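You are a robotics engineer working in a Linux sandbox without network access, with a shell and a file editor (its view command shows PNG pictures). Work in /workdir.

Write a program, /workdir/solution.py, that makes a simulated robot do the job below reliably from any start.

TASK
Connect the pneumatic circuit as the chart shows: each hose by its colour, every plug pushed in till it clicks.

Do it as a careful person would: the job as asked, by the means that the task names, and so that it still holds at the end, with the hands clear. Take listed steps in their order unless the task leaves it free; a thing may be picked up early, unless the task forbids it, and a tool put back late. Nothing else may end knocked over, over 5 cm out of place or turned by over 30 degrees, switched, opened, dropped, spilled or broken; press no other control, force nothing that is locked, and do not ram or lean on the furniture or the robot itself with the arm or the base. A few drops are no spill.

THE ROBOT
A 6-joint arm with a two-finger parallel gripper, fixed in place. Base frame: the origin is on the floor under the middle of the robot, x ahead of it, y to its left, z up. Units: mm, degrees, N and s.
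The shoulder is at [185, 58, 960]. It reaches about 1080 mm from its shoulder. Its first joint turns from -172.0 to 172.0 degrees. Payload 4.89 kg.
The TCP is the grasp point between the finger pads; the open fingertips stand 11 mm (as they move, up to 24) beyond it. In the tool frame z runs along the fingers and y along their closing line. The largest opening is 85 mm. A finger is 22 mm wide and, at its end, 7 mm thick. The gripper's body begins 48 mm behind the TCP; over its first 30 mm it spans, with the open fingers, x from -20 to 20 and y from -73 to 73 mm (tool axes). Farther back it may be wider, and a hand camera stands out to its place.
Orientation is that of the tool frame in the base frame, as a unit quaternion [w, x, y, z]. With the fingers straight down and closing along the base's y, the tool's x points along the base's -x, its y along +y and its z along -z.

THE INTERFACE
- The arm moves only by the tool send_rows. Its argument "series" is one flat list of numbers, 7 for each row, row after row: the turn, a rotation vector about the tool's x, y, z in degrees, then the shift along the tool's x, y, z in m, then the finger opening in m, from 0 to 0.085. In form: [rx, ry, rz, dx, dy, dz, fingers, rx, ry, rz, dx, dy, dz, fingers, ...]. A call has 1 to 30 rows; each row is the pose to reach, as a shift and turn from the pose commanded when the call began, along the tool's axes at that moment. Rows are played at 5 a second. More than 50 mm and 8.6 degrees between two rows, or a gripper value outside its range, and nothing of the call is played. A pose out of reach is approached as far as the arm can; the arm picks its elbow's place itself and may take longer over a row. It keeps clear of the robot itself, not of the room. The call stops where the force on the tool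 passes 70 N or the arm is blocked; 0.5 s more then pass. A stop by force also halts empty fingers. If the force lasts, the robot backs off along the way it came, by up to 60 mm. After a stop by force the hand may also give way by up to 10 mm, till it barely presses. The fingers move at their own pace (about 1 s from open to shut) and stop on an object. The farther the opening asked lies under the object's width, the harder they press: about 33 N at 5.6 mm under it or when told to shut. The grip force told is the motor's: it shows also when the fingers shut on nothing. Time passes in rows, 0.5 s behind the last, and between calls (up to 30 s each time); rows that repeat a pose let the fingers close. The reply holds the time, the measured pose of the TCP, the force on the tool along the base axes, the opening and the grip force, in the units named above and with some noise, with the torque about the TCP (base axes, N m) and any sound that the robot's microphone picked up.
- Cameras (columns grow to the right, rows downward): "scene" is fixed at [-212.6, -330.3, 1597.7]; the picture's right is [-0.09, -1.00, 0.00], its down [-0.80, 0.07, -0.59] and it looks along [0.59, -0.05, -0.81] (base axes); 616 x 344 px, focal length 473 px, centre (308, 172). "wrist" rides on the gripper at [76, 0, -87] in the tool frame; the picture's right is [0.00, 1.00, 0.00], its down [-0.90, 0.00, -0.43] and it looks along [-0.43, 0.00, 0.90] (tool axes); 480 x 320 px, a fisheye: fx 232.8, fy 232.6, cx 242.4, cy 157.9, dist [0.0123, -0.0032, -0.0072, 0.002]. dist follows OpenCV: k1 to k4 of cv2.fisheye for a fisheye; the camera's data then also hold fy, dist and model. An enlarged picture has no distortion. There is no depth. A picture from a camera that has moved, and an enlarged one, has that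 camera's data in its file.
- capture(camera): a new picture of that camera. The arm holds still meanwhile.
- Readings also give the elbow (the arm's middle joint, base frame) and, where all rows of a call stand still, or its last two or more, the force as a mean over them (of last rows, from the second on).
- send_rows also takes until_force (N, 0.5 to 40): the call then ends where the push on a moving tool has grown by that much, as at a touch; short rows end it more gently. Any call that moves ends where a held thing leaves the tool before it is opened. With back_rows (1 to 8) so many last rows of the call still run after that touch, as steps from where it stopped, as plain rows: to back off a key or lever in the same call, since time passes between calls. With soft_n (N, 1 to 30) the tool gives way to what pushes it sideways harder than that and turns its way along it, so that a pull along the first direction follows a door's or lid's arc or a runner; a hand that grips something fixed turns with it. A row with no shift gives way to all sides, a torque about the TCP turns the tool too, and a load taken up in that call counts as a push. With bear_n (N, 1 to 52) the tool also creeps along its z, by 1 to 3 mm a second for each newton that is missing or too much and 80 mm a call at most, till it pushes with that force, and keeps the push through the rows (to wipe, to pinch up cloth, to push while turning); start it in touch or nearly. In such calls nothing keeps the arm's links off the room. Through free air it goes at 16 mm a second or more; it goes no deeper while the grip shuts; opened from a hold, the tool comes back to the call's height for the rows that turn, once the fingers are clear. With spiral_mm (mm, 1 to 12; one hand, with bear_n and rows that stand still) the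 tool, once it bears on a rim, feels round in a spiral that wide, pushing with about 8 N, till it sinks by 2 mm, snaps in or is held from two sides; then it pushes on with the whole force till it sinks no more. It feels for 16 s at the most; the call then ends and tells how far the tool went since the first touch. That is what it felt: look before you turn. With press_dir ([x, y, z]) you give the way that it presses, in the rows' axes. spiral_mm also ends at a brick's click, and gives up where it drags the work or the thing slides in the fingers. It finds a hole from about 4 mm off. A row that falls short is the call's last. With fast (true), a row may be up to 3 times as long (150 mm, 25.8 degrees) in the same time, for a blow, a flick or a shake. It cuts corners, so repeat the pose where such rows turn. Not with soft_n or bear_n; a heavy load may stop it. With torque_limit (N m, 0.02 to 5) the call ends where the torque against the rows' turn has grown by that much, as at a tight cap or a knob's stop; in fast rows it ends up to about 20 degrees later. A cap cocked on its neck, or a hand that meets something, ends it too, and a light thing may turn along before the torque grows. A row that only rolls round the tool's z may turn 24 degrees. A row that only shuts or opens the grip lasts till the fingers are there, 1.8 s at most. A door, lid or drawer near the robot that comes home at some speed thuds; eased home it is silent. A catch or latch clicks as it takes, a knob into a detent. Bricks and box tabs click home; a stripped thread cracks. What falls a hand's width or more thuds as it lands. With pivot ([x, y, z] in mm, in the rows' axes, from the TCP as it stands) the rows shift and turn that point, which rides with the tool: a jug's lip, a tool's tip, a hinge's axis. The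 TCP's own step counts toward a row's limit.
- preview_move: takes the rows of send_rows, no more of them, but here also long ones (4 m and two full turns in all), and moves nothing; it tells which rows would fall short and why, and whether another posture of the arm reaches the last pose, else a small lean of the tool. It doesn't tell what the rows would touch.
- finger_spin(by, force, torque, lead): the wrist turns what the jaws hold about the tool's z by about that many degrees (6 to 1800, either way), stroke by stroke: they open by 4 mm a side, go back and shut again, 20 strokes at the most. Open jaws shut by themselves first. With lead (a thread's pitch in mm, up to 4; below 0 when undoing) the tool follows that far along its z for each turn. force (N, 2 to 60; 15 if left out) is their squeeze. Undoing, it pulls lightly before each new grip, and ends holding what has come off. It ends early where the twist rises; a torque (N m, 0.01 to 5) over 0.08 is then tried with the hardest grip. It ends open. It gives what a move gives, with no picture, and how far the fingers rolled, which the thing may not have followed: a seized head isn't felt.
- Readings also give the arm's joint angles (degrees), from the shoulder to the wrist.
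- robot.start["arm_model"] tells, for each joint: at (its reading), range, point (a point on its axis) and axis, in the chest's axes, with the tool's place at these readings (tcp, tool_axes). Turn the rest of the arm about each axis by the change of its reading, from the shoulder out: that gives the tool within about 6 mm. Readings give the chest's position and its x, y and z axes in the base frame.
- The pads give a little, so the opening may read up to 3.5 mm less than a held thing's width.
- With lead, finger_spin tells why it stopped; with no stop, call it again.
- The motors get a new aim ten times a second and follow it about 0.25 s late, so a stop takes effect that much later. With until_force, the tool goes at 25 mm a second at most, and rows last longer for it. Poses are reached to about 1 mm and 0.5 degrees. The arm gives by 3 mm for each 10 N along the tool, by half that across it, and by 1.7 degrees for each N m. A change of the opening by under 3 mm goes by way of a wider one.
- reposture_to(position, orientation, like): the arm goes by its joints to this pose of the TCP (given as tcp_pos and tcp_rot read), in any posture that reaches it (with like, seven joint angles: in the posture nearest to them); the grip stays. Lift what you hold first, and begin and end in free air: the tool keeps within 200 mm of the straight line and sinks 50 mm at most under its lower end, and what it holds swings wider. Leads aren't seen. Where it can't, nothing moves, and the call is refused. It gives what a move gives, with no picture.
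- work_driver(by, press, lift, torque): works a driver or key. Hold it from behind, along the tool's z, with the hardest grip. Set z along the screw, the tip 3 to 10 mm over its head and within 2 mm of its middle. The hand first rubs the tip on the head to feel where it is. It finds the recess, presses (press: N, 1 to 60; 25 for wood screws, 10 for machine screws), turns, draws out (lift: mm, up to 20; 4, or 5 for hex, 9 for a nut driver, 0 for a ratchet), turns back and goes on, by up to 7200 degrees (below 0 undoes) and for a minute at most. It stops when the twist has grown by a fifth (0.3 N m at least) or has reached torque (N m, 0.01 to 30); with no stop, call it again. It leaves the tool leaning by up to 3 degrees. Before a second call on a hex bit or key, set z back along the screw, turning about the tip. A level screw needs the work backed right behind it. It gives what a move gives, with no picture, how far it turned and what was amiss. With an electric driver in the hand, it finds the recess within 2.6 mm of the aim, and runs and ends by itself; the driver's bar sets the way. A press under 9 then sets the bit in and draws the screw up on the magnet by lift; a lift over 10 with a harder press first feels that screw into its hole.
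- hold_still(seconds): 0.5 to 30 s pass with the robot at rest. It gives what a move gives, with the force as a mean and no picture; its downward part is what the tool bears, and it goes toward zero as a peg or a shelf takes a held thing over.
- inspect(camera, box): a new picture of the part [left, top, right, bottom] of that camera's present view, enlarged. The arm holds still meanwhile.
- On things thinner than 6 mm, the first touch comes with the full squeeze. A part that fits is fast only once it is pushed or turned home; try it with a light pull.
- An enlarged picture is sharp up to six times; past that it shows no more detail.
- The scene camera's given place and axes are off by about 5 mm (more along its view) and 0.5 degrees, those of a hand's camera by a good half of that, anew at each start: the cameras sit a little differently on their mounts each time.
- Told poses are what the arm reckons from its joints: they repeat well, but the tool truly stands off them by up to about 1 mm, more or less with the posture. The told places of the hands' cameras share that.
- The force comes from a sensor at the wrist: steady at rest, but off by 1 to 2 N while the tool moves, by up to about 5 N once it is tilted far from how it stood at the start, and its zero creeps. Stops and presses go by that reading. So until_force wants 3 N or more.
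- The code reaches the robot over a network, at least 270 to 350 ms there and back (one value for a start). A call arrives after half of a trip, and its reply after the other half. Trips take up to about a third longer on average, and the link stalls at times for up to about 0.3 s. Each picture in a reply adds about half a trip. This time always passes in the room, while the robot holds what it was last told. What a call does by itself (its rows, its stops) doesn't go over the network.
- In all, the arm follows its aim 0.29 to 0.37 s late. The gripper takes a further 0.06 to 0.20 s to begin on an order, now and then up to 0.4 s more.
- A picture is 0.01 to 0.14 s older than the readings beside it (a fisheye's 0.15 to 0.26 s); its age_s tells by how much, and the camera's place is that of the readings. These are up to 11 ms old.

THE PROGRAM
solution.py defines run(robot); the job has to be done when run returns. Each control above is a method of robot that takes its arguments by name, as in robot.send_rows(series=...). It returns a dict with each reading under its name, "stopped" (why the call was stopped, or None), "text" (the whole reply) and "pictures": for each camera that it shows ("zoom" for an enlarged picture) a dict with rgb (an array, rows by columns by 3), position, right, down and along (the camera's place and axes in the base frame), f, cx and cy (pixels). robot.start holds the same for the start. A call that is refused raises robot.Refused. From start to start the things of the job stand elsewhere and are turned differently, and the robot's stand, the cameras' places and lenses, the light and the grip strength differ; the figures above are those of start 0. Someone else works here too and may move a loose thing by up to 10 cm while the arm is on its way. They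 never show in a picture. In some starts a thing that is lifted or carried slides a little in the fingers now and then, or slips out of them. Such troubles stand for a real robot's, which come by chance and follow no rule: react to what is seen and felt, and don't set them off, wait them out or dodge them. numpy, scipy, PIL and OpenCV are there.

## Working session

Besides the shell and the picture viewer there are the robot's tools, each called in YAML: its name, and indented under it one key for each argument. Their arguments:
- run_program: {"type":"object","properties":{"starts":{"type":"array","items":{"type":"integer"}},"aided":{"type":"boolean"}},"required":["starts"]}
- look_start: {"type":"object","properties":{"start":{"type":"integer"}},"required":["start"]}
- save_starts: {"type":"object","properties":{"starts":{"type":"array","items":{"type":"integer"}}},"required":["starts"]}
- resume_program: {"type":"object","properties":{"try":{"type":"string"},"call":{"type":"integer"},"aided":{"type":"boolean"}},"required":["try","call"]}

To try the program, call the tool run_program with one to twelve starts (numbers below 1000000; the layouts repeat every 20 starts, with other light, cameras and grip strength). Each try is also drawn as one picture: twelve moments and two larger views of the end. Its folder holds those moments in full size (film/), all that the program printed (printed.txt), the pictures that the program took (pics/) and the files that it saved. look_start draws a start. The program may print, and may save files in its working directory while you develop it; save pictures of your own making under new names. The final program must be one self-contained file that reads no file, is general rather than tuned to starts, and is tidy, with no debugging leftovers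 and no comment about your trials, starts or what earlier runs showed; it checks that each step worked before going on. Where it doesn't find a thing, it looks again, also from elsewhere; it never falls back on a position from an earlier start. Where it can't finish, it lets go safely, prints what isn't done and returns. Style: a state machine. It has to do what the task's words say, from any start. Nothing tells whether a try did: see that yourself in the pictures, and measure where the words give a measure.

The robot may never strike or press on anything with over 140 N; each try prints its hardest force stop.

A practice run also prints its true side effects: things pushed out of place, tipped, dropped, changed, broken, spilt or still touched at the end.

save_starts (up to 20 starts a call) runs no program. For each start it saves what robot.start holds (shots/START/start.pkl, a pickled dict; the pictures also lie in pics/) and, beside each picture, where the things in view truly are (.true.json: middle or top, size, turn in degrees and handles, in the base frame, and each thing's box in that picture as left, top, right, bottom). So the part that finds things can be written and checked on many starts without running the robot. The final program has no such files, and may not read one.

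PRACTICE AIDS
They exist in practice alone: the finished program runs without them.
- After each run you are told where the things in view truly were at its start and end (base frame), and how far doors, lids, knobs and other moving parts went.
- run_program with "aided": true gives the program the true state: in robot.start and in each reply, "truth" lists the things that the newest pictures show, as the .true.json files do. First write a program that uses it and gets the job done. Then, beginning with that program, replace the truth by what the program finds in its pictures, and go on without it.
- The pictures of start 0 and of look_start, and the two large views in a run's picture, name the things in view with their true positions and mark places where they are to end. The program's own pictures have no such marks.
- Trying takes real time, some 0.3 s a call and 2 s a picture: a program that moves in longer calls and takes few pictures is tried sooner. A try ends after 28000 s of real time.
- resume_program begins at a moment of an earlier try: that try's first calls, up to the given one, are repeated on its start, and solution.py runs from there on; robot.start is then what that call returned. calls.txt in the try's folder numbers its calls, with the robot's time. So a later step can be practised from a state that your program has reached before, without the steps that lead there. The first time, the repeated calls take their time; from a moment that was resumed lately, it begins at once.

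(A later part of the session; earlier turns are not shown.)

```bash
cd /workdir; python3 -c "
import pickle,json,numpy as np
for i in range(20):
    t=json.load(open(f'shots/{i}/pics/000_scene.true.json'))['things']
    print(i)
    for x in t:
        if 'plug' in x['name']: print('     ',x['name'],x['centre'],x['yaw'],x['tilt'],x['foot_top_z'])
        elif 'hose' not in x['name'] : print(x)
        elif x['top_z']>747: print(x)
" | head -150; cat shots/*/pics/*true.json | grep -o '"name": "[^"]*"' | sort | uniq -c

```

```text
0
      red hose plug [202.0, -634.0, 747.0] -132.0 90 [740.0, 754.0]
      red hose plug [167.0, -673.0, 747.0] -132.0 90 [740.0, 754.0]
      blue hose plug [641.0, -32.0, 747.0] -136.0 90 [740.0, 754.0]
      blue hose plug [603.0, -68.0, 747.0] -136.0 90 [740.0, 754.0]
      black hose plug [175.0, -482.0, 747.0] -106.0 90 [740.0, 754.0]
      black hose plug [160.0, -532.0, 747.0] -106.0 90 [740.0, 754.0]
      orange hose plug [625.0, -221.0, 747.0] -154.0 90 [740.0, 754.0]
      orange hose plug [578.0, -244.0, 747.0] -154.0 90 [740.0, 754.0]
{'name': 'circuit chart', 'centre': [704.0, -529.0, 873.0], 'size': [420.0, 193.0, 265.0], 'yaw': -136.0, 'tilt': 0, 'foot_top_z': [740.0, 1005.0], 'box': [272, 0, 462, 137]}
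1
      red hose plug [162.0, -580.0, 747.0] -115.0 90 [740.0, 754.0]
      red hose plug [141.0, -628.0, 747.0] -119.0 90 [740.0, 754.0]
      blue hose plug [748.0, -76.0, 747.0] -118.0 90 [740.0, 754.0]
      blue hose plug [724.0, -122.0, 747.0] -118.0 90 [740.0, 754.0]
      black hose plug [314.0, -555.0, 747.0] -170.0 90 [739.0, 755.0]
      black hose plug [265.0, -571.0, 747.0] -164.0 89 [739.0, 755.0]
      orange hose plug [669.0, -188.0, 747.0] -134.0 90 [740.0, 754.0]
      orange hose plug [633.0, -226.0, 747.0] -134.0 90 [740.0, 754.0]
2
      red hose plug [209.0, -626.0, 747.0] -129.0 90 [739.0, 755.0]
      red hose plug [176.0, -667.0, 747.0] -127.0 90 [740.0, 754.0]
      blue hose plug [727.0, -180.0, 747.0] -133.0 90 [740.0, 754.0]
      blue hose plug [691.0, -218.0, 747.0] -134.0 90 [740.0, 754.0]
{'name': 'black hose', 'centre': [340.0, -698.0, 744.0], 'corners': [[274.0, -645.0, 748.0], [359.0, -763.0, 742.0], [391.0, -745.0, 742.0], [318.0, -606.0, 747.0]], 'top_z': 748.0, 'box': [345, 243, 416, 274]}
      black hose plug [309.0, -589.0, 747.0] -152.0 90 [740.0, 754.0]
      black hose plug [266.0, -628.0, 747.0] -152.0 88 [739.0, 755.0]
      orange hose plug [563.0, -152.0, 747.0] -144.0 90 [740.0, 754.0]
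      orange hose plug [521.0, -182.0, 747.0] -144.0 90 [740.0, 754.0]
3
      red hose plug [262.0, -541.0, 747.0] -117.0 90 [740.0, 754.0]
      red hose plug [238.0, -587.0, 747.0] -118.0 90 [740.0, 754.0]
      blue hose plug [798.0, -12.0, 747.0] -137.0 90 [740.0, 754.0]
      blue hose plug [760.0, -48.0, 747.0] -137.0 90 [740.0, 754.0]
      black hose plug [335.0, -399.0, 747.0] -152.0 90 [740.0, 754.0]
      black hose plug [289.0, -423.0, 747.0] -152.0 90 [740.0, 754.0]
      orange hose plug [732.0, -132.0, 747.0] -107.0 90 [740.0, 754.0]
      orange hose plug [717.0, -182.0, 747.0] -107.0 90 [740.0, 754.0]
{'name': 'yellow cloth', 'centre': [136.0, -691.0, 757.0], 'corners': [[140.0, -555.0, 745.0], [15.0, -693.0, 745.0], [152.0, -810.0, 745.0], [260.0, -675.0, 745.0]], 'top_z': 791.0, 'own_corners': [[260.0, -675.0, 745.0], [140.0, -555.0, 745.0], [15.0, -693.0, 745.0], [152.0, -810.0, 745.0]], 'lies_open': 0.45, 'box': [386, 41, 453, 97]}
{'name': 'grey wash tub', 'centre': [200.0, -752.0, 762.0], 'size': [200.0, 370.0, 45.0], 'yaw': -135.0, 'tilt': 0, 'foot_top_z': [740.0, 785.0], 'box': [343, 0, 462, 105]}
{'name': 'lens cleaner bottle', 'centre': [-28.0, -757.0, 784.0], 'size': [32.0, 32.0, 84.0], 'yaw': -135.0, 'tilt': 0, 'foot_top_z': [742.0, 826.0], 'box': [459, 37, 475, 59]}
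4
      red hose plug [170.0, -645.0, 747.0] -116.0 90 [740.0, 754.0]
      red hose plug [147.0, -692.0, 747.0] -116.0 90 [740.0, 754.0]
      blue hose plug [692.0, -142.0, 747.0] -148.0 90 [740.0, 754.0]
      black hose plug [237.0, -505.0, 747.0] -137.0 90 [740.0, 754.0]
      black hose plug [200.0, -541.0, 747.0] -137.0 90 [740.0, 754.0]
      orange hose plug [666.0, -257.0, 747.0] -115.0 90 [740.0, 754.0]
      orange hose plug [644.0, -303.0, 747.0] -115.0 90 [740.0, 754.0]
5
      red hose plug [305.0, -505.0, 747.0] -129.0 90 [740.0, 754.0]
      red hose plug [272.0, -546.0, 747.0] -129.0 90 [740.0, 754.0]
      blue hose plug [748.0, -81.0, 747.0] -123.0 90 [740.0, 754.0]
      blue hose plug [719.0, -125.0, 747.0] -123.0 90 [740.0, 754.0]
      black hose plug [314.0, -390.0, 747.0] -106.0 90 [740.0, 754.0]
      black hose plug [300.0, -440.0, 747.0] -106.0 90 [740.0, 754.0]
      orange hose plug [623.0, -12.0, 747.0] -145.0 90 [740.0, 754.0]
      orange hose plug [580.0, -42.0, 747.0] -145.0 90 [740.0, 754.0]
6
{'name': 'red hose', 'centre': [189.0, -637.0, 760.0], 'corners': [[102.0, -623.0, 748.0], [114.0, -666.0, 747.0], [263.0, -634.0, 778.0], [262.0, -634.0, 773.0]], 'top_z': 793.0, 'box': [418, 220, 447, 292]}
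      red hose plug [84.0, -620.0, 747.0] 74.0 88 [738.0, 756.0]
      red hose plug [96.0, -671.0, 747.0] 107.0 90 [740.0, 754.0]
      blue hose plug [635.0, -60.0, 747.0] -142.0 90 [740.0, 754.0]
      blue hose plug [594.0, -92.0, 747.0] -142.0 90 [740.0, 754.0]
{'name': 'black hose', 'centre': [208.0, -612.0, 765.0], 'corners': [[183.0, -538.0, 747.0], [215.0, -686.0, 782.0], [215.0, -686.0, 782.0], [215.0, -523.0, 750.0]], 'top_z': 803.0, 'box': [375, 233, 450, 261]}
      black hose plug [217.0, -504.0, 748.0] -39.0 85 [738.0, 758.0]
      black hose plug [179.0, -520.0, 747.0] -168.0 90 [739.0, 755.0]
      orange hose plug [599.0, -216.0, 747.0] -156.0 90 [740.0, 754.0]
      orange hose plug [552.0, -237.0, 747.0] -156.0 90 [740.0, 754.0]
7
      red hose plug [259.0, -687.0, 747.0] -130.0 90 [740.0, 754.0]
      red hose plug [226.0, -727.0, 747.0] -130.0 90 [740.0, 754.0]
      blue hose plug [696.0, -93.0, 747.0] -153.0 90 [740.0, 754.0]
      blue hose plug [650.0, -117.0, 747.0] -153.0 90 [740.0, 754.0]
      black hose plug [303.0, -577.0, 747.0] -171.0 90 [740.0, 754.0]
      black hose plug [252.0, -585.0, 747.0] -171.0 90 [740.0, 754.0]
      orange hose plug [688.0, -256.0, 747.0] -169.0 90 [740.0, 754.0]
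      orange hose plug [637.0, -265.0, 747.0] -169.0 90 [740.0, 754.0]
8
      red hose plug [247.0, -473.0, 747.0] -143.0 90 [740.0, 754.0]
      red hose plug [205.0, -504.0, 747.0] -143.0 90 [740.0, 754.0]
      blue hose plug [742.0, 8.0, 747.0] -130.0 90 [740.0, 754.0]
      blue hose plug [709.0, -32.0, 747.0] -130.0 90 [740.0, 754.0]
      black hose plug [348.0, -423.0, 747.0] -143.0 90 [740.0, 754.0]
      black hose plug [307.0, -454.0, 747.0] -143.0 90 [740.0, 754.0]
      orange hose plug [696.0, -86.0, 747.0] -113.0 90 [740.0, 754.0]
      orange hose plug [676.0, -133.0, 747.0] -113.0 90 [740.0, 754.0]
{'name': 'circuit chart', 'centre': [785.0, -634.0, 873.0], 'size': [420.0, 193.0, 265.0], 'yaw': -144.0, 'tilt': 0, 'foot_top_z': [740.0, 1005.0], 'box': [356, 36, 521, 193]}
9
      red hose plug [193.0, -548.0, 747.0] -102.0 90 [740.0, 754.0]
      red hose plug [182.0, -598.0, 747.0] -102.0 90 [740.0, 754.0]
      blue hose plug [796.0, -69.0, 747.0] -125.0 90 [740.0, 754.0]
      blue hose plug [767.0, -112.0, 747.0] -125.0 90 [740.0, 754.0]
      black hose plug [329.0, -494.0, 747.0] -121.0 90 [740.0, 754.0]
      black hose plug [302.0, -538.0, 747.0] -122.0 90 [740.0, 754.0]
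      orange hose plug [655.0, -54.0, 747.0] -145.0 90 [740.0, 754.0]
      orange hose plug [612.0, -84.0, 747.0] -145.0 90 [740.0, 754.0]
{'name': 'yellow cloth', 'centre': [100.0, -727.0, 757.0], 'corners': [[105.0, -590.0, 745.0], [-21.0, -728.0, 745.0], [117.0, -846.0, 745.0], [224.0, -710.0, 745.0]], 'top_z': 791.0, 'own_corners': [[224.0, -710.0, 745.0], [105.0, -590.0, 745.0], [-21.0, -728.0, 745.0], [117.0, -846.0, 745.0]], 'lies_open': 0.45, 'box': [436, 264, 515, 342]}
{'name': 'grey wash tub', 'centre': [165.0, -787.0, 762.0], 'size': [200.0, 370.0, 45.0], 'yaw': -135.0, 'tilt': 0, 'foot_top_z': [740.0, 785.0], 'box': [429, 208, 562, 344]}
10
      red hose plug [187.0, -671.0, 747.0] -143.0 90 [740.0, 754.0]
      red hose plug [145.0, -703.0, 747.0] -143.0 90 [740.0, 754.0]
      blue hose plug [569.0, -81.0, 747.0] -154.0 90 [740.0, 754.0]
      blue hose plug [522.0, -104.0, 747.0] -154.0 90 [740.0, 754.0]
      black hose plug [217.0, -582.0, 747.0] -136.0 90 [740.0, 754.0]
      black hose plug [180.0, -618.0, 747.0] -136.0 90 [740.0, 754.0]
      orange hose plug [533.0, -203.0, 747.0] -139.0 90 [740.0, 754.0]
      orange hose plug [494.0, -238.0, 747.0] -139.0 90 [740.0, 754.0]
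{'name': 'yellow cloth', 'centre': [-41.0, -797.0, 757.0], 'corners': [[-37.0, -661.0, 745.0], [-162.0, -799.0, 745.0], [-25.0, -916.0, 745.0], [83.0, -781.0, 745.0]], 'top_z': 791.0, 'own_corners': [[83.0, -781.0, 745.0], [-37.0, -661.0, 745.0], [-162.0, -799.0, 745.0], [-25.0, -916.0, 745.0]], 'lies_open': 0.45, 'box': [504, 219, 530, 263]}
{'name': 'grey wash tub', 'centre': [23.0, -858.0, 762.0], 'size': [200.0, 370.0, 45.0], 'yaw': -135.0, 'tilt': 0, 'foot_top_z': [740.0, 785.0], 'box': [495, 124, 586, 266]}
{'name': 'blue cloth', 'centre': [88.0, -918.0, 757.0], 'corners': [[94.0, -803.0, 750.0], [-39.0, -929.0, 745.0], [80.0, -1044.0, 745.0], [214.0, -914.0, 745.0]], 'top_z': 791.0, 'own_corners': [[214.0, -914.0, 745.0], [63.0, -826.0, 745.0], [-39.0, -929.0, 745.0], [67.0, -1038.0, 745.0]], 'lies_open': 0.44, 'box': [510, 134, 578, 196]}
11
      red hose plug [111.0, -649.0, 747.0] -147.0 90 [740.0, 754.0]
      red hose plug [67.0, -677.0, 747.0] -147.0 90 [740.0, 754.0]
      blue hose plug [584.0, -38.0, 747.0] -132.0 90 [740.0, 754.0]
      blue hose plug [549.0, -77.0, 747.0] -132.0 90 [740.0, 754.0]
      black hose plug [201.0, -580.0, 747.0] -110.0 90 [740.0, 754.0]
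      black hose plug [184.0, -629.0, 747.0] -110.0 90 [740.0, 754.0]
      orange hose plug [589.0, -206.0, 747.0] -120.0 90 [740.0, 754.0]
      orange hose plug [563.0, -251.0, 747.0] -120.0 90 [740.0, 754.0]
12
      red hose plug [209.0, -483.0, 747.0] -117.0 90 [740.0, 754.0]
      red hose plug [185.0, -529.0, 747.0] -117.0 90 [740.0, 754.0]
{'name': 'blue hose', 'centre': [756.0, -179.0, 745.0], 'corners': [[708.0, -103.0, 747.0], [766.0, -251.0, 745.0], [795.0, -238.0, 750.0], [749.0, -92.0, 747.0]], 'top_z': 750.0, 'box': [246, 90, 301, 107]}
      blue hose plug [743.0, -75.0, 747.0] -161.0 90 [738.0, 755.0]
      blue hose plug [702.0, -85.0, 747.0] -163.0 90 [738.0, 755.0]
      black hose plug [303.0, -454.0, 747.0] -108.0 90 [740.0, 754.0]
      black hose plug [287.0, -503.0, 747.0] -108.0 90 [740.0, 754.0]
{'name': 'orange hose', 'centre': [748.0, -203.0, 745.0], 'corners': [[684.0, -136.0, 748.0], [660.0, -191.0, 747.0], [802.0, -251.0, 743.0], [818.0, -223.0, 742.0]], 'top_z': 748.0, 'box': [255, 88, 302, 120]}
      orange hose plug [668.0, -126.0, 747.0] -123.0 89 [740.0, 755.0]
      orange hose plug [644.0, -182.0, 747.0] -117.0 90 [740.0, 754.0]
13
      red hose plug [78.0, -599.0, 747.0] -115.0 90 [740.0, 754.0]
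      red hose plug [56.0, -646.0, 747.0] -115.0 90 [740.0, 754.0]
      blue hose plug [674.0, -170.0, 747.0] -126.0 90 [740.0, 754.0]
      blue hose plug [644.0, -212.0, 747.0] -126.0 90 [740.0, 754.0]
      black hose plug [240.0, -563.0, 747.0] -144.0 90 [740.0, 754.0]
      black hose plug [198.0, -594.0, 747.0] -144.0 90 [740.0, 754.0]
      orange hose plug [607.0, -239.0, 747.0] -126.0 90 [740.0, 754.0]
      orange hose plug [576.0, -281.0, 747.0] -126.0 90 [740.0, 754.0]
14
{'name': 'red hose', 'centre': [298.0, -649.0, 745.0], 'corners': [[238.0, -581.0, 747.0], [213.0, -625.0, 747.0], [345.0, -697.0, 744.0], [365.0, -672.0, 747.0]], 'top_z': 748.0, 'box': [326, 257, 385, 300]}
      red hose plug [222.0, -571.0, 747.0] -125.0 90 [739.0, 755.0]
      red hose plug [197.0, -616.0, 747.0] -121.0 90 [739.0, 755.0]
      blue hose plug [717.0, -262.0, 747.0] -145.0 90 [740.0, 754.0]
{'name': 'black hose', 'centre': [346.0, -623.0, 745.0], 'corners': [[283.0, -565.0, 747.0], [360.0, -688.0, 742.0], [392.0, -675.0, 742.0], [330.0, -544.0, 746.0]], 'top_z': 749.0, 'box': [327, 249, 386, 268]}
      black hose plug [329.0, -526.0, 748.0] 2.0 94 [739.0, 757.0]
      black hose plug [268.0, -553.0, 747.0] 53.0 90 [740.0, 754.0]
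      orange hose plug [674.0, -157.0, 747.0] -141.0 90 [740.0, 754.0]
      orange hose plug [634.0, -189.0, 747.0] -141.0 90 [740.0, 754.0]
     80 "name": "black hose plug"
     40 "name": "black hose"
      2 "name": "blue cloth"
     74 "name": "blue hose plug"
     40 "name": "blue hose"
      8 "name": "circuit chart"
      6 "name": "grey wash tub"
      2 "name": "lens cleaner bottle"
     78 "name": "orange hose plug"
     40 "name": "orange hose"
     80 "name": "red hose plug"
     40 "name": "red hose"
      6 "name": "yellow cloth"
```

look_start:
  start: 12

```text
time: 0.0
tcp_pos: [504.4, -290.3, 1069.2]
tcp_rot: [0.0, 0.0, 1.0, 0.0]
wrist_force: [0.0, 0.0, 0.0]
wrist_torque: [0.0, 0.0, 0.0]
opening: 85.2
grip_force: 0.0
joint angles: [-47.8, 3.8, 0.0, 96.9, 100.7, 90.0, -47.8]
elbow: [83.7, -15.9, 1384.0]
chest position: [0.1, 0.0, 960.0]
chest axes: [[1.0, 0.0, 0.0], [0.0, 1.0, 0.0], [0.0, 0.0, 1.0]]
pictures: runs/002_start12/pics/000_scene.png, runs/002_start12/pics/000_wrist.png
```

```bash
mkdir -p /workdir/dev; cd /workdir/dev; cat > base.py <<'EOF'
import numpy as np, cv2, pickle
from scipy.spatial.transform import Rotation as Rot

def unit(v):
    v=np.asarray(v,float); return v/np.linalg.norm(v)

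class Arm:
    def __init__(s, robot):
        s.r=robot; s.take(robot.start); s.cp=s.p.copy(); s.cR=s.R.copy(); s.g=min(85,robot.start['opening']); s.n=0
    def take(s,d):
        s.d=d
        if 'tcp_pos' in d:
            s.p=np.array(d['tcp_pos'],float); q=d['tcp_rot']; s.R=Rot.from_quat([*q[1:],q[0]]).as_matrix()
        return d
    def rows(s,poses):
        out=[]
        for p,R,g in poses:
            out+=list(Rot.from_matrix(s.cR.T@R).as_rotvec(degrees=True))+list(s.cR.T@(p-s.cp)/1000)+[g/1000]
        return [float(x) for x in out]
    def move(s,p=None,R=None,g=None,step=45,turn=8,hold=0,**kw):
        p=s.cp if p is None else np.array(p,float); R=s.cR if R is None else R; g=s.g if g is None else g
        rv=Rot.from_matrix(s.cR.T@R).as_rotvec()
        n=int(max(1,np.ceil(np.linalg.norm(p-s.cp)/step),np.ceil(np.degrees(np.linalg.norm(rv))/turn)))
        poses=[(s.cp+(p-s.cp)*k/n,s.cR@Rot.from_rotvec(rv*k/n).as_matrix(),g) for k in range(1,n+1)]
        poses+=[poses[-1]]*hold
        s.g=g
        for i in range(0,len(poses),30):
            c=poses[i:i+30]
            d=s.take(s.r.send_rows(series=s.rows(c),**kw))
            s.cp,s.cR=c[-1][0],c[-1][1]
            if d['stopped'] or kw:
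                s.cp,s.cR=s.p.copy(),s.R.copy(); break
        return d
    def save(s,name,d):
        pickle.dump(d,open(name+'.pkl','wb'))

def frame(z,x):
    z=unit(z); x=np.array(x,float); x=unit(x-z*(x@z)); return np.column_stack([x,np.cross(z,x),z])
def hand(heading,tilt):
    h=np.array([np.cos(np.radians(heading)),np.sin(np.radians(heading)),0]); t=np.radians(tilt)
    up=np.array([0,0,1.])
    return frame(h*np.sin(t)-up*np.cos(t), h*np.cos(t)+up*np.sin(t))
CAM=np.array([76,0,-87.])
EOF
cat > e1.py <<'EOF'
def run(robot):
    a=Arm(robot)
    print(robot.start['text'])
    R=hand(135,25.4)
    def camat(c,R): 
        d=a.move(np.array(c)-R@CAM,R); print(d['text'], list(d['pictures'].keys()), d.keys()); return d
    d=camat([430,-400,1150],R)
    d=robot.capture(camera='wrist'); print(d['text']); a.save('a0',d)
    d=robot.inspect(camera='wrist',box=[120,60,360,220]); print(d['text']); a.save('a1',d)
    print({k:v for k,v in d['pictures']['zoom'].items() if k!='rgb'}, d['pictures']['zoom']['rgb'].shape)
    d=robot.inspect(camera='wrist',box=[200,100,280,160]); a.save('a2',d)
    d=camat([190,-640,950],R)
    d=robot.capture(camera='wrist'); a.save('b0',d)
    d=robot.inspect(camera='wrist',box=[160,100,320,220]);  a.save('b1',d)
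    d=robot.capture(camera='scene'); a.save('c0',d)
    d=robot.inspect(camera='scene',box=[200,70,440,260]);  a.save('c1',d)
    d=robot.inspect(camera='scene',box=[260,0,470,140]);  a.save('c2',d)
    d=robot.inspect(camera='scene',box=[225,105,335,175]);  a.save('c3',d)
EOF
cat base.py e1.py > ../solution.py
```

```text
(no output)
```

run_program:
  starts: [0]
  aided: true

```text
start 0: the program ran to its end; ended at 11 s after 11 calls; force stops 0; side effects: none; picture: runs/003_start0/film.png
truly, at the start (base frame, mm): red hose middle [262.0, -723.0, 743.0]; red hose plug middle [202.0, -634.0, 747.0], turned -132.0 degrees; red hose plug middle [167.0, -673.0, 747.0], turned -132.0 degrees; blue hose middle [695.0, -125.0, 743.0]; blue hose plug middle [641.0, -32.0, 747.0], turned -136.0 degrees; blue hose plug middle [603.0, -68.0, 747.0], turned -136.0 degrees; black hose middle [259.0, -554.0, 743.0]; black hose plug middle [175.0, -482.0, 747.0], turned -106.0 degrees; black hose plug middle [160.0, -532.0, 747.0], turned -106.0 degrees; orange hose middle [661.0, -318.0, 743.0]; orange hose plug middle [625.0, -221.0, 747.0], turned -154.0 degrees; orange hose plug middle [578.0, -244.0, 747.0], turned -154.0 degrees; circuit chart middle [704.0, -529.0, 873.0], turned -136.0 degrees
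truly, at the end (base frame, mm): red hose middle [262.0, -723.0, 743.0]; red hose plug middle [202.0, -634.0, 747.0], turned -132.0 degrees; red hose plug middle [167.0, -673.0, 747.0], turned -132.0 degrees; black hose middle [259.0, -554.0, 743.0]; black hose plug middle [175.0, -482.0, 747.0], turned -106.0 degrees; black hose plug middle [160.0, -532.0, 747.0], turned -106.0 degrees; grey wash tub middle [59.0, -822.0, 762.0], turned -135.0 degrees; blue cloth middle [123.0, -883.0, 757.0], its own corners [[249.0, -878.0, 745.0], [99.0, -791.0, 745.0], [-3.0, -893.0, 745.0], [103.0, -1003.0, 745.0]], 44% lying open; yellow cloth middle [-6.0, -762.0, 757.0], its own corners [[118.0, -745.0, 745.0], [-1.0, -626.0, 745.0], [-127.0, -763.0, 745.0], [10.0, -881.0, 745.0]], 45% lying open; small carton of hose clips middle [472.0, -981.0, 770.0], turned -132.0 degrees; lens cleaner bottle middle [-169.0, -828.0, 784.0], turned -135.0 degrees
time: 0.0
tcp_pos: [418.1, -451.5, 1086.7]
tcp_rot: [0.0, 0.0, 1.0, 0.0]
wrist_force: [0.0, 0.0, 0.0]
wrist_torque: [0.0, 0.0, 0.0]
opening: 85.1
grip_force: 0.0
joint angles: [-65.0, 9.7, 0.0, 87.6, 97.4, 90.0, -65.0]
elbow: [96.9, -62.2, 1379.0]
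chest position: [0.1, -0.1, 960.0]
chest axes: [[1.0, 0.0, 0.0], [0.0, 1.0, 0.0], [0.0, 0.0, 1.0]]
time: 2.3
tcp_pos: [452.3, -422.1, 1038.7]
tcp_rot: [-0.203, 0.373, 0.901, 0.083]
wrist_force: [-0.7, 0.3, 1.0]
wrist_torque: [-0.08, -0.13, 0.01]
opening: 85.1
grip_force: 0.1
joint angles: [-58.1, 26.0, 0.0, 70.3, 71.5, 95.7, -11.9]
elbow: [164.0, -154.0, 1342.0]
joints allow a turn about the tool's z of: [180.0, -160.0]
chest position: [0.1, -0.1, 960.0]
chest axes: [[1.0, 0.0, 0.0], [0.0, 1.0, 0.0], [0.0, 0.0, 1.0]] [] dict_keys(['stopped', 'text', 'time', 'tcp_pos', 'tcp_rot', 'wrist_force', 'wrist_torque', 'opening', 'grip_force', 'joint angles', 'elbow', "joints allow a turn about the tool's z of", 'chest position', 'chest axes', 'truth', 'pictures'])
taken
1.71 times; it has an f, cx and cy of its own
{'position': array([ 428.7, -399.1, 1149.8]), 'right': array([ 7.059e-01,  7.083e-01, -3.000e-04]), 'down': array([ 0.7083, -0.7059, -0.0009]), 'along': array([-9.e-04,  5.e-04, -1.e+00]), 'f': 397.0, 'cx': 245.7, 'cy': 278.4, 'age_s': 0.207} (480, 480, 3)
time: 7.6
tcp_pos: [213.0, -662.0, 838.6]
tcp_rot: [-0.204, 0.373, 0.901, 0.084]
wrist_force: [-0.7, 0.4, 0.9]
wrist_torque: [-0.08, -0.14, 0.0]
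opening: 85.1
grip_force: 0.0
joint angles: [-82.9, 46.3, 0.0, 68.1, 93.8, 105.4, -35.2]
elbow: [105.0, -304.1, 1253.9]
joints allow a turn about the tool's z of: [210.0, -140.0]
chest position: [0.1, -0.1, 960.0]
chest axes: [[1.0, 0.0, 0.0], [0.0, 1.0, 0.0], [0.0, 0.0, 1.0]] [] dict_keys(['stopped', 'text', 'time', 'tcp_pos', 'tcp_rot', 'wrist_force', 'wrist_torque', 'opening', 'grip_force', 'joint angles', 'elbow', "joints allow a turn about the tool's z of", 'chest position', 'chest axes', 'truth', 'pictures'])
```

```bash
cd /workdir/runs/003_start0; ls . pics; cat calls.txt; cat > /workdir/dev/mont.py <<'EOF'
import sys,cv2,numpy as np
def mont(fs,out,cols=3,sc=1.0):
    ims=[cv2.imread(f) if isinstance(f,str) else f for f in fs]
    ims=[cv2.resize(i,None,fx=sc,fy=sc,interpolation=cv2.INTER_CUBIC if sc>1 else cv2.INTER_AREA) for i in ims]
    H=max(i.shape[0] for i in ims);W=max(i.shape[1] for i in ims)
    cols=min(cols,len(ims))
    rows=(len(ims)+cols-1)//cols
    M=np.zeros((rows*H,cols*W,3),np.uint8)
    for k,i in enumerate(ims):
        M[k//cols*H:k//cols*H+i.shape[0],k%cols*W:k%cols*W+i.shape[1]]=i
        if isinstance(fs[k],str): cv2.putText(M,fs[k].split('/')[-1][:-4],(k%cols*W+3,k//cols*H+12),0,0.4,(0,255,255),1)
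    cv2.imwrite(out,M)
if __name__=='__main__':
    mont(sys.argv[3:],'/workdir/pics/m.png',int(sys.argv[1]),float(sys.argv[2]))
EOF
python3 /workdir/dev/mont.py 3 1 pics/*.png; python3 -c "
import cv2,glob
for f in sorted(glob.glob('pics/*.png')): print(f,cv2.imread(f).shape, open(f[:-3]+'json').read())"
```

```text
.:
a0.pkl
a1.pkl
a2.pkl
b0.pkl
b1.pkl
c0.pkl
c1.pkl
c2.pkl
c3.pkl
calls.txt
film
film.png
pics
printed.txt
solution.py

pics:
000_scene.json
000_scene.png
000_wrist.json
000_wrist.png
002_wrist.json
002_wrist.png
003_zoom.json
003_zoom.png
004_zoom.json
004_zoom.png
007_wrist.json
007_wrist.png
008_zoom.json
008_zoom.png
009_scene.json
009_scene.png
010_zoom.json
010_zoom.png
011_zoom.json
011_zoom.png
012_zoom.json
012_zoom.png
1 2.3 s send_rows
2 2.6 s capture
3 3.1 s inspect
4 3.7 s inspect
5 7.6 s send_rows
6 8.0 s capture
7 8.5 s inspect
8 9.0 s capture
9 9.5 s inspect
10 10.1 s inspect
11 10.6 s inspect
pics/000_scene.png (344, 616, 3) {"position": [-212.6, -330.3, 1597.7], "right": [-0.092, -0.9958, 0.0], "down": [-0.802, 0.0741, -0.5927], "along": [0.5902, -0.0545, -0.8054], "f": 472.6, "cx": 308.0, "cy": 172.0, "age_s": 0.095}
pics/000_wrist.png (320, 480, 3) {"position": [340.8, -450.8, 1173.3], "right": [-0.0001, 1.0, 0.0009], "down": [0.9031, -0.0003, 0.4294], "along": [0.4294, 0.0008, -0.9031], "f": 232.8, "cx": 242.4, "cy": 157.9, "fy": 232.6, "dist": [0.0123, -0.0032, -0.0072, 0.002], "model": "fisheye", "age_s": 0.198}
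pics/002_wrist.png (320, 480, 3) {"position": [428.8, -399.0, 1149.8], "right": [0.7061, 0.7081, -0.0005], "down": [0.7081, -0.7061, -0.0009], "along": [-0.001, 0.0003, -1.0], "f": 232.8, "cx": 242.4, "cy": 157.9, "fy": 232.6, "dist": [0.0123, -0.0032, -0.0072, 0.002], "model": "fisheye", "age_s": 0.197}
pics/003_zoom.png (480, 480, 3) {"position": [428.7, -399.1, 1149.8], "right": [0.7059, 0.7083, -0.0003], "down": [0.7083, -0.7059, -0.0009], "along": [-0.0009, 0.0005, -1.0], "f": 397.0, "cx": 245.7, "cy": 278.4, "age_s": 0.207}
pics/004_zoom.png (480, 480, 3) {"position": [428.7, -399.1, 1149.8], "right": [0.7058, 0.7084, -0.0003], "down": [0.7084, -0.7058, -0.0008], "along": [-0.0008, 0.0004, -1.0], "f": 1353.6, "cx": 254.6, "cy": 407.6, "age_s": 0.191}
pics/007_wrist.png (320, 480, 3) {"position": [189.5, -639.1, 949.7], "right": [0.7058, 0.7084, -0.0005], "down": [0.7084, -0.7058, -0.001], "along": [-0.0011, 0.0004, -1.0], "f": 232.8, "cx": 242.4, "cy": 157.9, "fy": 232.6, "dist": [0.0123, -0.0032, -0.0072, 0.002], "model": "fisheye", "age_s": 0.207}
pics/008_zoom.png (480, 480, 3) {"position": [189.4, -639.1, 949.7], "right": [0.7059, 0.7083, -0.0005], "down": [0.7083, -0.7059, -0.001], "along": [-0.0011, 0.0004, -1.0], "f": 655.1, "cx": 247.5, "cy": 233.2, "age_s": 0.204}
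pics/009_scene.png (344, 616, 3) {"position": [-212.6, -330.3, 1597.7], "right": [-0.092, -0.9958, 0.0], "down": [-0.802, 0.0741, -0.5927], "along": [0.5902, -0.0545, -0.8054], "f": 472.6, "cx": 308.0, "cy": 172.0, "age_s": 0.054}
pics/010_zoom.png (344, 616, 3) {"position": [-212.6, -330.3, 1597.7], "right": [-0.092, -0.9958, 0.0], "down": [-0.802, 0.0741, -0.5927], "along": [0.5902, -0.0545, -0.8054], "f": 855.6, "cx": 286.3, "cy": 184.7, "age_s": 0.098}
pics/011_zoom.png (344, 616, 3) {"position": [-212.6, -330.3, 1597.7], "right": [-0.092, -0.9958, 0.0], "down": [-0.802, 0.0741, -0.5927], "along": [0.5902, -0.0545, -0.8054], "f": 1161.2, "cx": 167.9, "cy": 422.6, "age_s": 0.058}
pics/012_zoom.png (344, 616, 3) {"position": [-212.6, -330.3, 1597.7], "right": [-0.092, -0.9958, 0.0], "down": [-0.802, 0.0741, -0.5927], "along": [0.5902, -0.0545, -0.8054], "f": 2322.3, "cx": 445.6, "cy": 329.3, "age_s": 0.055}
```

View /workdir/pics/m.png

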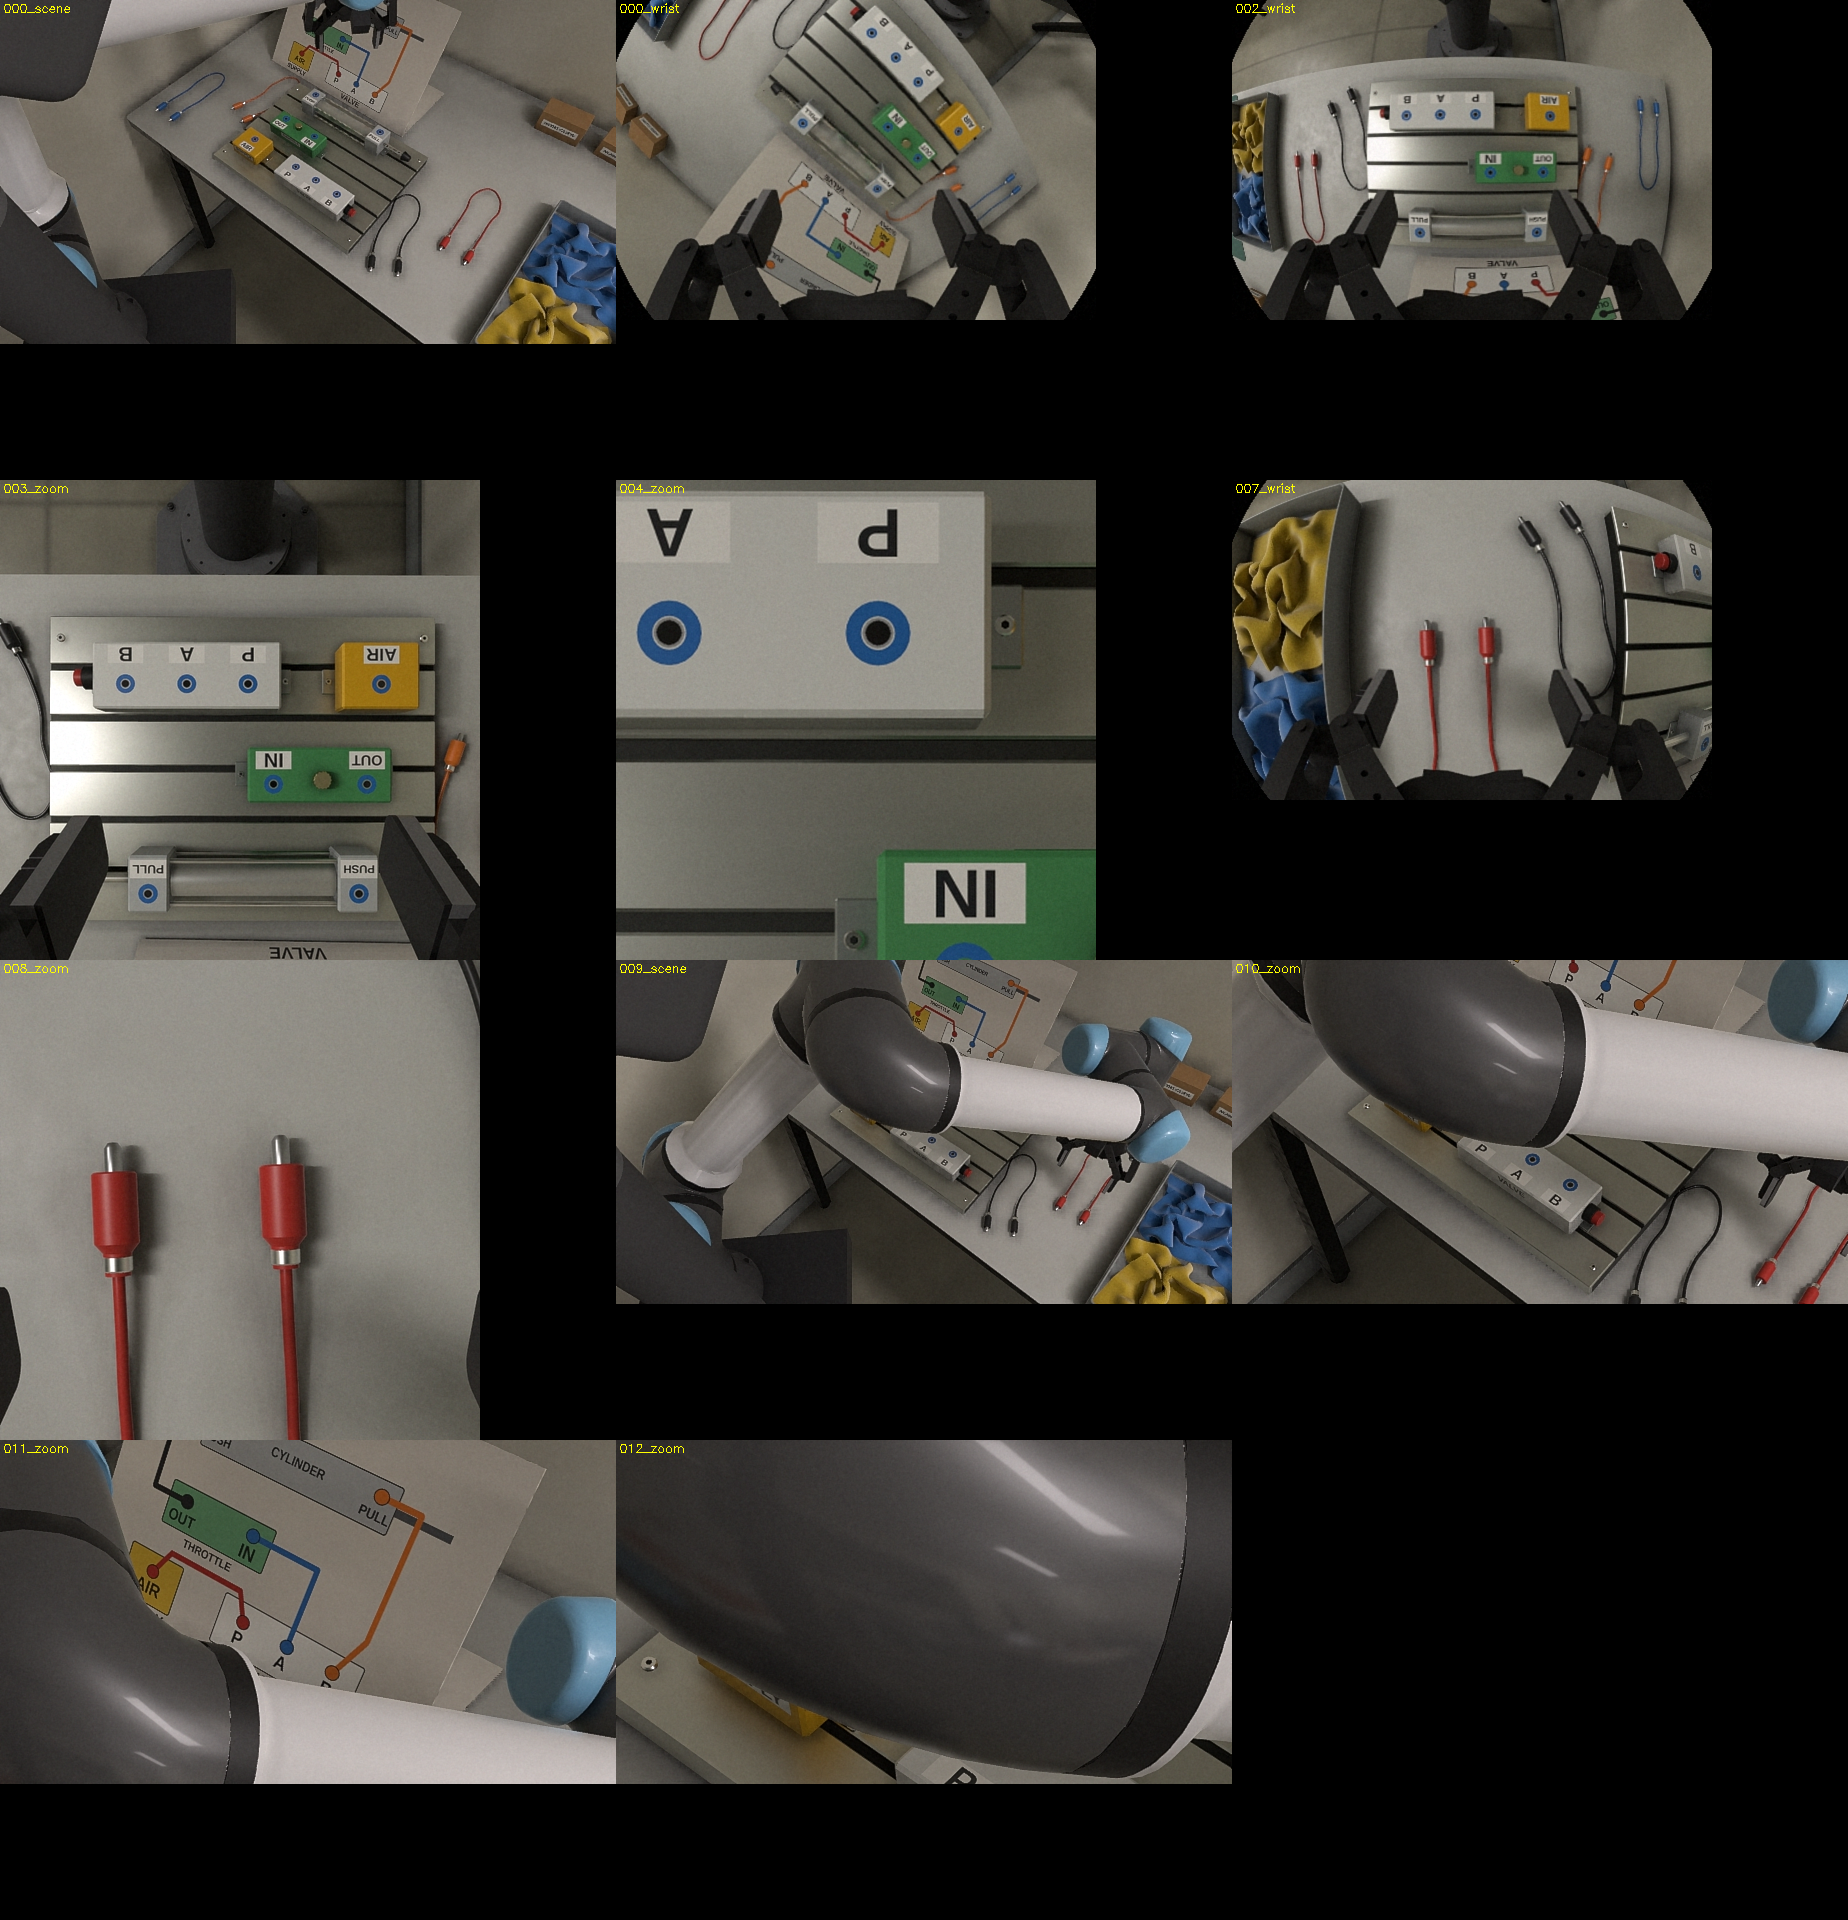

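```bash
cd /workdir/dev; cat > e2.py <<'EOF'
def run(robot):
    a=Arm(robot)
    C=np.array([445,-415,790.])
    k=0
    for h,t,dist in [(135,25.4,330),(135,0,300),(135,-25,280),(180,-20,300),(225,-25,330),(225,25,330),(270,15,330),(90,-15,300),(45,-25,330),(45,25,330)]:
        R=hand(h,t); al=R@unit([-0.4294,0,0.9031])
        if h==90: a.move(a.cp+[0,0,50],hand(180,0))
        d=a.move(C-al*dist-R@CAM,R,hold=1); print(d['text'])
        a.save(f'v{k}',robot.inspect(camera='wrist',box=[130,40,350,260]))
        a.save(f'w{k}',robot.capture(camera='wrist')); a.save(f'p{k}',d)
        s=robot.start['pictures']['scene']; q=a.p+R@[20,0,-70]-s['position']; z=q@s['along']
        u=s['cx']+s['f']*(q@s['right'])/z; v=s['cy']+s['f']*(q@s['down'])/z
        try: a.save(f's{k}',robot.inspect(camera='scene',box=[int(u-70),max(0,int(v-50)),int(u+70),int(v+50)]))
        except robot.Refused as e: print(e)
        k+=1
EOF
cat base.py e2.py > ../solution.py
```

```text
(no output)
```

run_program:
  starts: [18]
  aided: true

```text
start 18: the program ran to its end; ended at 42 s after 41 calls; force stops 0; side effects: none; picture: runs/004_start18/film.png
truly, at the start (base frame, mm): red hose middle [203.0, -733.0, 743.0]; red hose plug middle [165.0, -633.0, 747.0], turned -145.0 degrees; red hose plug middle [122.0, -662.0, 747.0], turned -145.0 degrees; blue hose middle [732.0, -205.0, 743.0]; blue hose plug middle [643.0, -145.0, 747.0], turned -110.0 degrees; blue hose plug middle [625.0, -194.0, 747.0], turned -110.0 degrees; black hose middle [241.0, -618.0, 743.0]; black hose plug middle [179.0, -531.0, 747.0], turned -131.0 degrees; black hose plug middle [145.0, -570.0, 747.0], turned -131.0 degrees; orange hose middle [583.0, -283.0, 743.0]; orange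 hose plug middle [523.0, -194.0, 747.0], turned -132.0 degrees
truly, at the end (base frame, mm): red hose middle [203.0, -733.0, 743.0]; red hose plug middle [165.0, -633.0, 747.0], turned -145.0 degrees; red hose plug middle [122.0, -662.0, 747.0], turned -145.0 degrees; blue hose middle [732.0, -205.0, 743.0]; blue hose plug middle [643.0, -145.0, 747.0], turned -110.0 degrees; blue hose plug middle [625.0, -194.0, 747.0], turned -110.0 degrees; black hose middle [241.0, -618.0, 743.0]; black hose plug middle [179.0, -531.0, 747.0], turned -131.0 degrees; black hose plug middle [145.0, -570.0, 747.0], turned -131.0 degrees; orange hose middle [583.0, -283.0, 743.0]; orange hose plug middle [523.0, -194.0, 747.0], turned -132.0 degrees; orange hose plug middle [489.0, -232.0, 747.0], turned -132.0 degrees; circuit chart middle [656.0, -696.0, 873.0], turned -134.0 degrees
: [0.2, -0.373, 0.902, 0.085]
wrist_force: [-0.4, 0.5, -0.3]
wrist_torque: [-0.07, -0.08, -0.01]
opening: 85.2
grip_force: 0.1
joint angles: [-83.0, 21.7, 0.0, 91.4, 96.9, 70.6, -130.7]
elbow: [86.3, -154.9, 1354.9]
joints allow a turn about the tool's z of: [300.0, -40.0]
chest position: [-0.1, 0.2, 960.1]
chest axes: [[1.0, 0.0, 0.0], [0.0, 1.0, 0.0], [0.0, 0.0, 1.0]]
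time: 20.5
tcp_pos: [466.4, -393.5, 1009.8]
tcp_rot: [-0.198, -0.372, 0.903, -0.083]
wrist_force: [0.3, -0.3, 0.0]
wrist_torque: [0.03, 0.06, -0.06]
opening: 85.2
grip_force: 0.1
joint angles: [-47.4, 13.2, 0.0, 98.8, 113.1, 114.8, -92.5]
elbow: [131.0, -66.0, 1374.1]
joints allow a turn about the tool's z of: [260.0, -80.0]
chest position: [-0.1, 0.2, 960.1]
chest axes: [[1.0, 0.0001, 0.0], [-0.0001, 1.0, 0.0], [0.0, 0.0, 1.0]]
time: 24.1
tcp_pos: [444.8, -424.2, 1011.2]
tcp_rot: [0.092, 0.701, -0.701, 0.095]
wrist_force: [0.4, -0.2, 0.0]
wrist_torque: [0.02, 0.08, -0.03]
opening: 85.2
grip_force: 0.1
joint angles: [-58.0, 7.3, 0.0, 106.7, 127.1, 97.8, -148.9]
elbow: [93.9, -42.2, 1382.0]
joints allow a turn about the tool's z of: [320.0, -20.0]
chest position: [-0.1, 0.2, 960.1]
chest axes: [[1.0, 0.0, 0.0], [0.0, 1.0, 0.0], [0.0, 0.0, 1.0]]
time: 32.4
tcp_pos: [445.2, -316.4, 954.6]
tcp_rot: [0.091, 0.701, 0.701, -0.092]
wrist_force: [0.5, -0.3, 0.2]
wrist_torque: [0.05, 0.07, -0.04]
opening: 85.2
grip_force: 0.0
joint angles: [-50.3, 2.3, 0.0, 121.1, 134.9, 99.5, 38.8]
elbow: [75.9, -9.1, 1384.9]
joints allow a turn about the tool's z of: [130.0, -210.0]
chest position: [-0.1, 0.2, 960.1]
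chest axes: [[1.0, 0.0, 0.0], [0.0, 1.0, 0.0], [0.0, 0.0, 1.0]]
time: 36.1
tcp_pos: [550.6, -309.5, 953.8]
tcp_rot: [0.083, 0.902, 0.372, -0.202]
wrist_force: [0.4, -0.4, 0.2]
wrist_torque: [0.04, 0.06, -0.04]
opening: 85.2
grip_force: 0.0
joint angles: [-35.5, 20.3, 0.0, 96.6, 112.4, 114.8, 100.7]
elbow: [184.1, -79.9, 1359.2]
joints allow a turn about the tool's z of: [70.0, -270.0]
chest position: [-0.1, 0.2, 960.1]
chest axes: [[1.0, 0.0, 0.0], [0.0, 1.0, 0.0], [0.0, 0.0, 1.0]]
time: 40.1
tcp_pos: [424.2, -436.1, 1009.4]
tcp_rot: [-0.083, 0.902, 0.374, 0.2]
wrist_force: [-0.5, 0.1, -0.1]
wrist_torque: [-0.01, -0.09, 0.02]
opening: 85.2
grip_force: 0.0
joint angles: [-73.3, 13.7, 0.0, 94.5, 95.7, 68.2, 59.2]
elbow: [96.0, -95.1, 1373.0]
joints allow a turn about the tool's z of: [110.0, -230.0]
chest position: [-0.1, 0.2, 960.1]
chest axes: [[1.0, -0.0001, 0.0], [0.0001, 1.0, 0.0], [0.0, 0.0, 1.0]]
```

```bash
cd /workdir/runs/004_start18; python3 -c "
import sys,pickle,cv2,os
sys.path.insert(0,'/workdir/dev')
from mont import mont
L=lambda n:pickle.load(open(n+'.pkl','rb'))['pictures']['zoom']['rgb'][:,:,::-1]
mont([L(f'v{k}') for k in range(10)],'/workdir/pics/m.png',4,0.9)
mont([L(f's{k}') for k in range(10) if os.path.exists(f's{k}.pkl')],'/workdir/pics/m2.png',3,0.9)
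"
```

```text
(no output)
```

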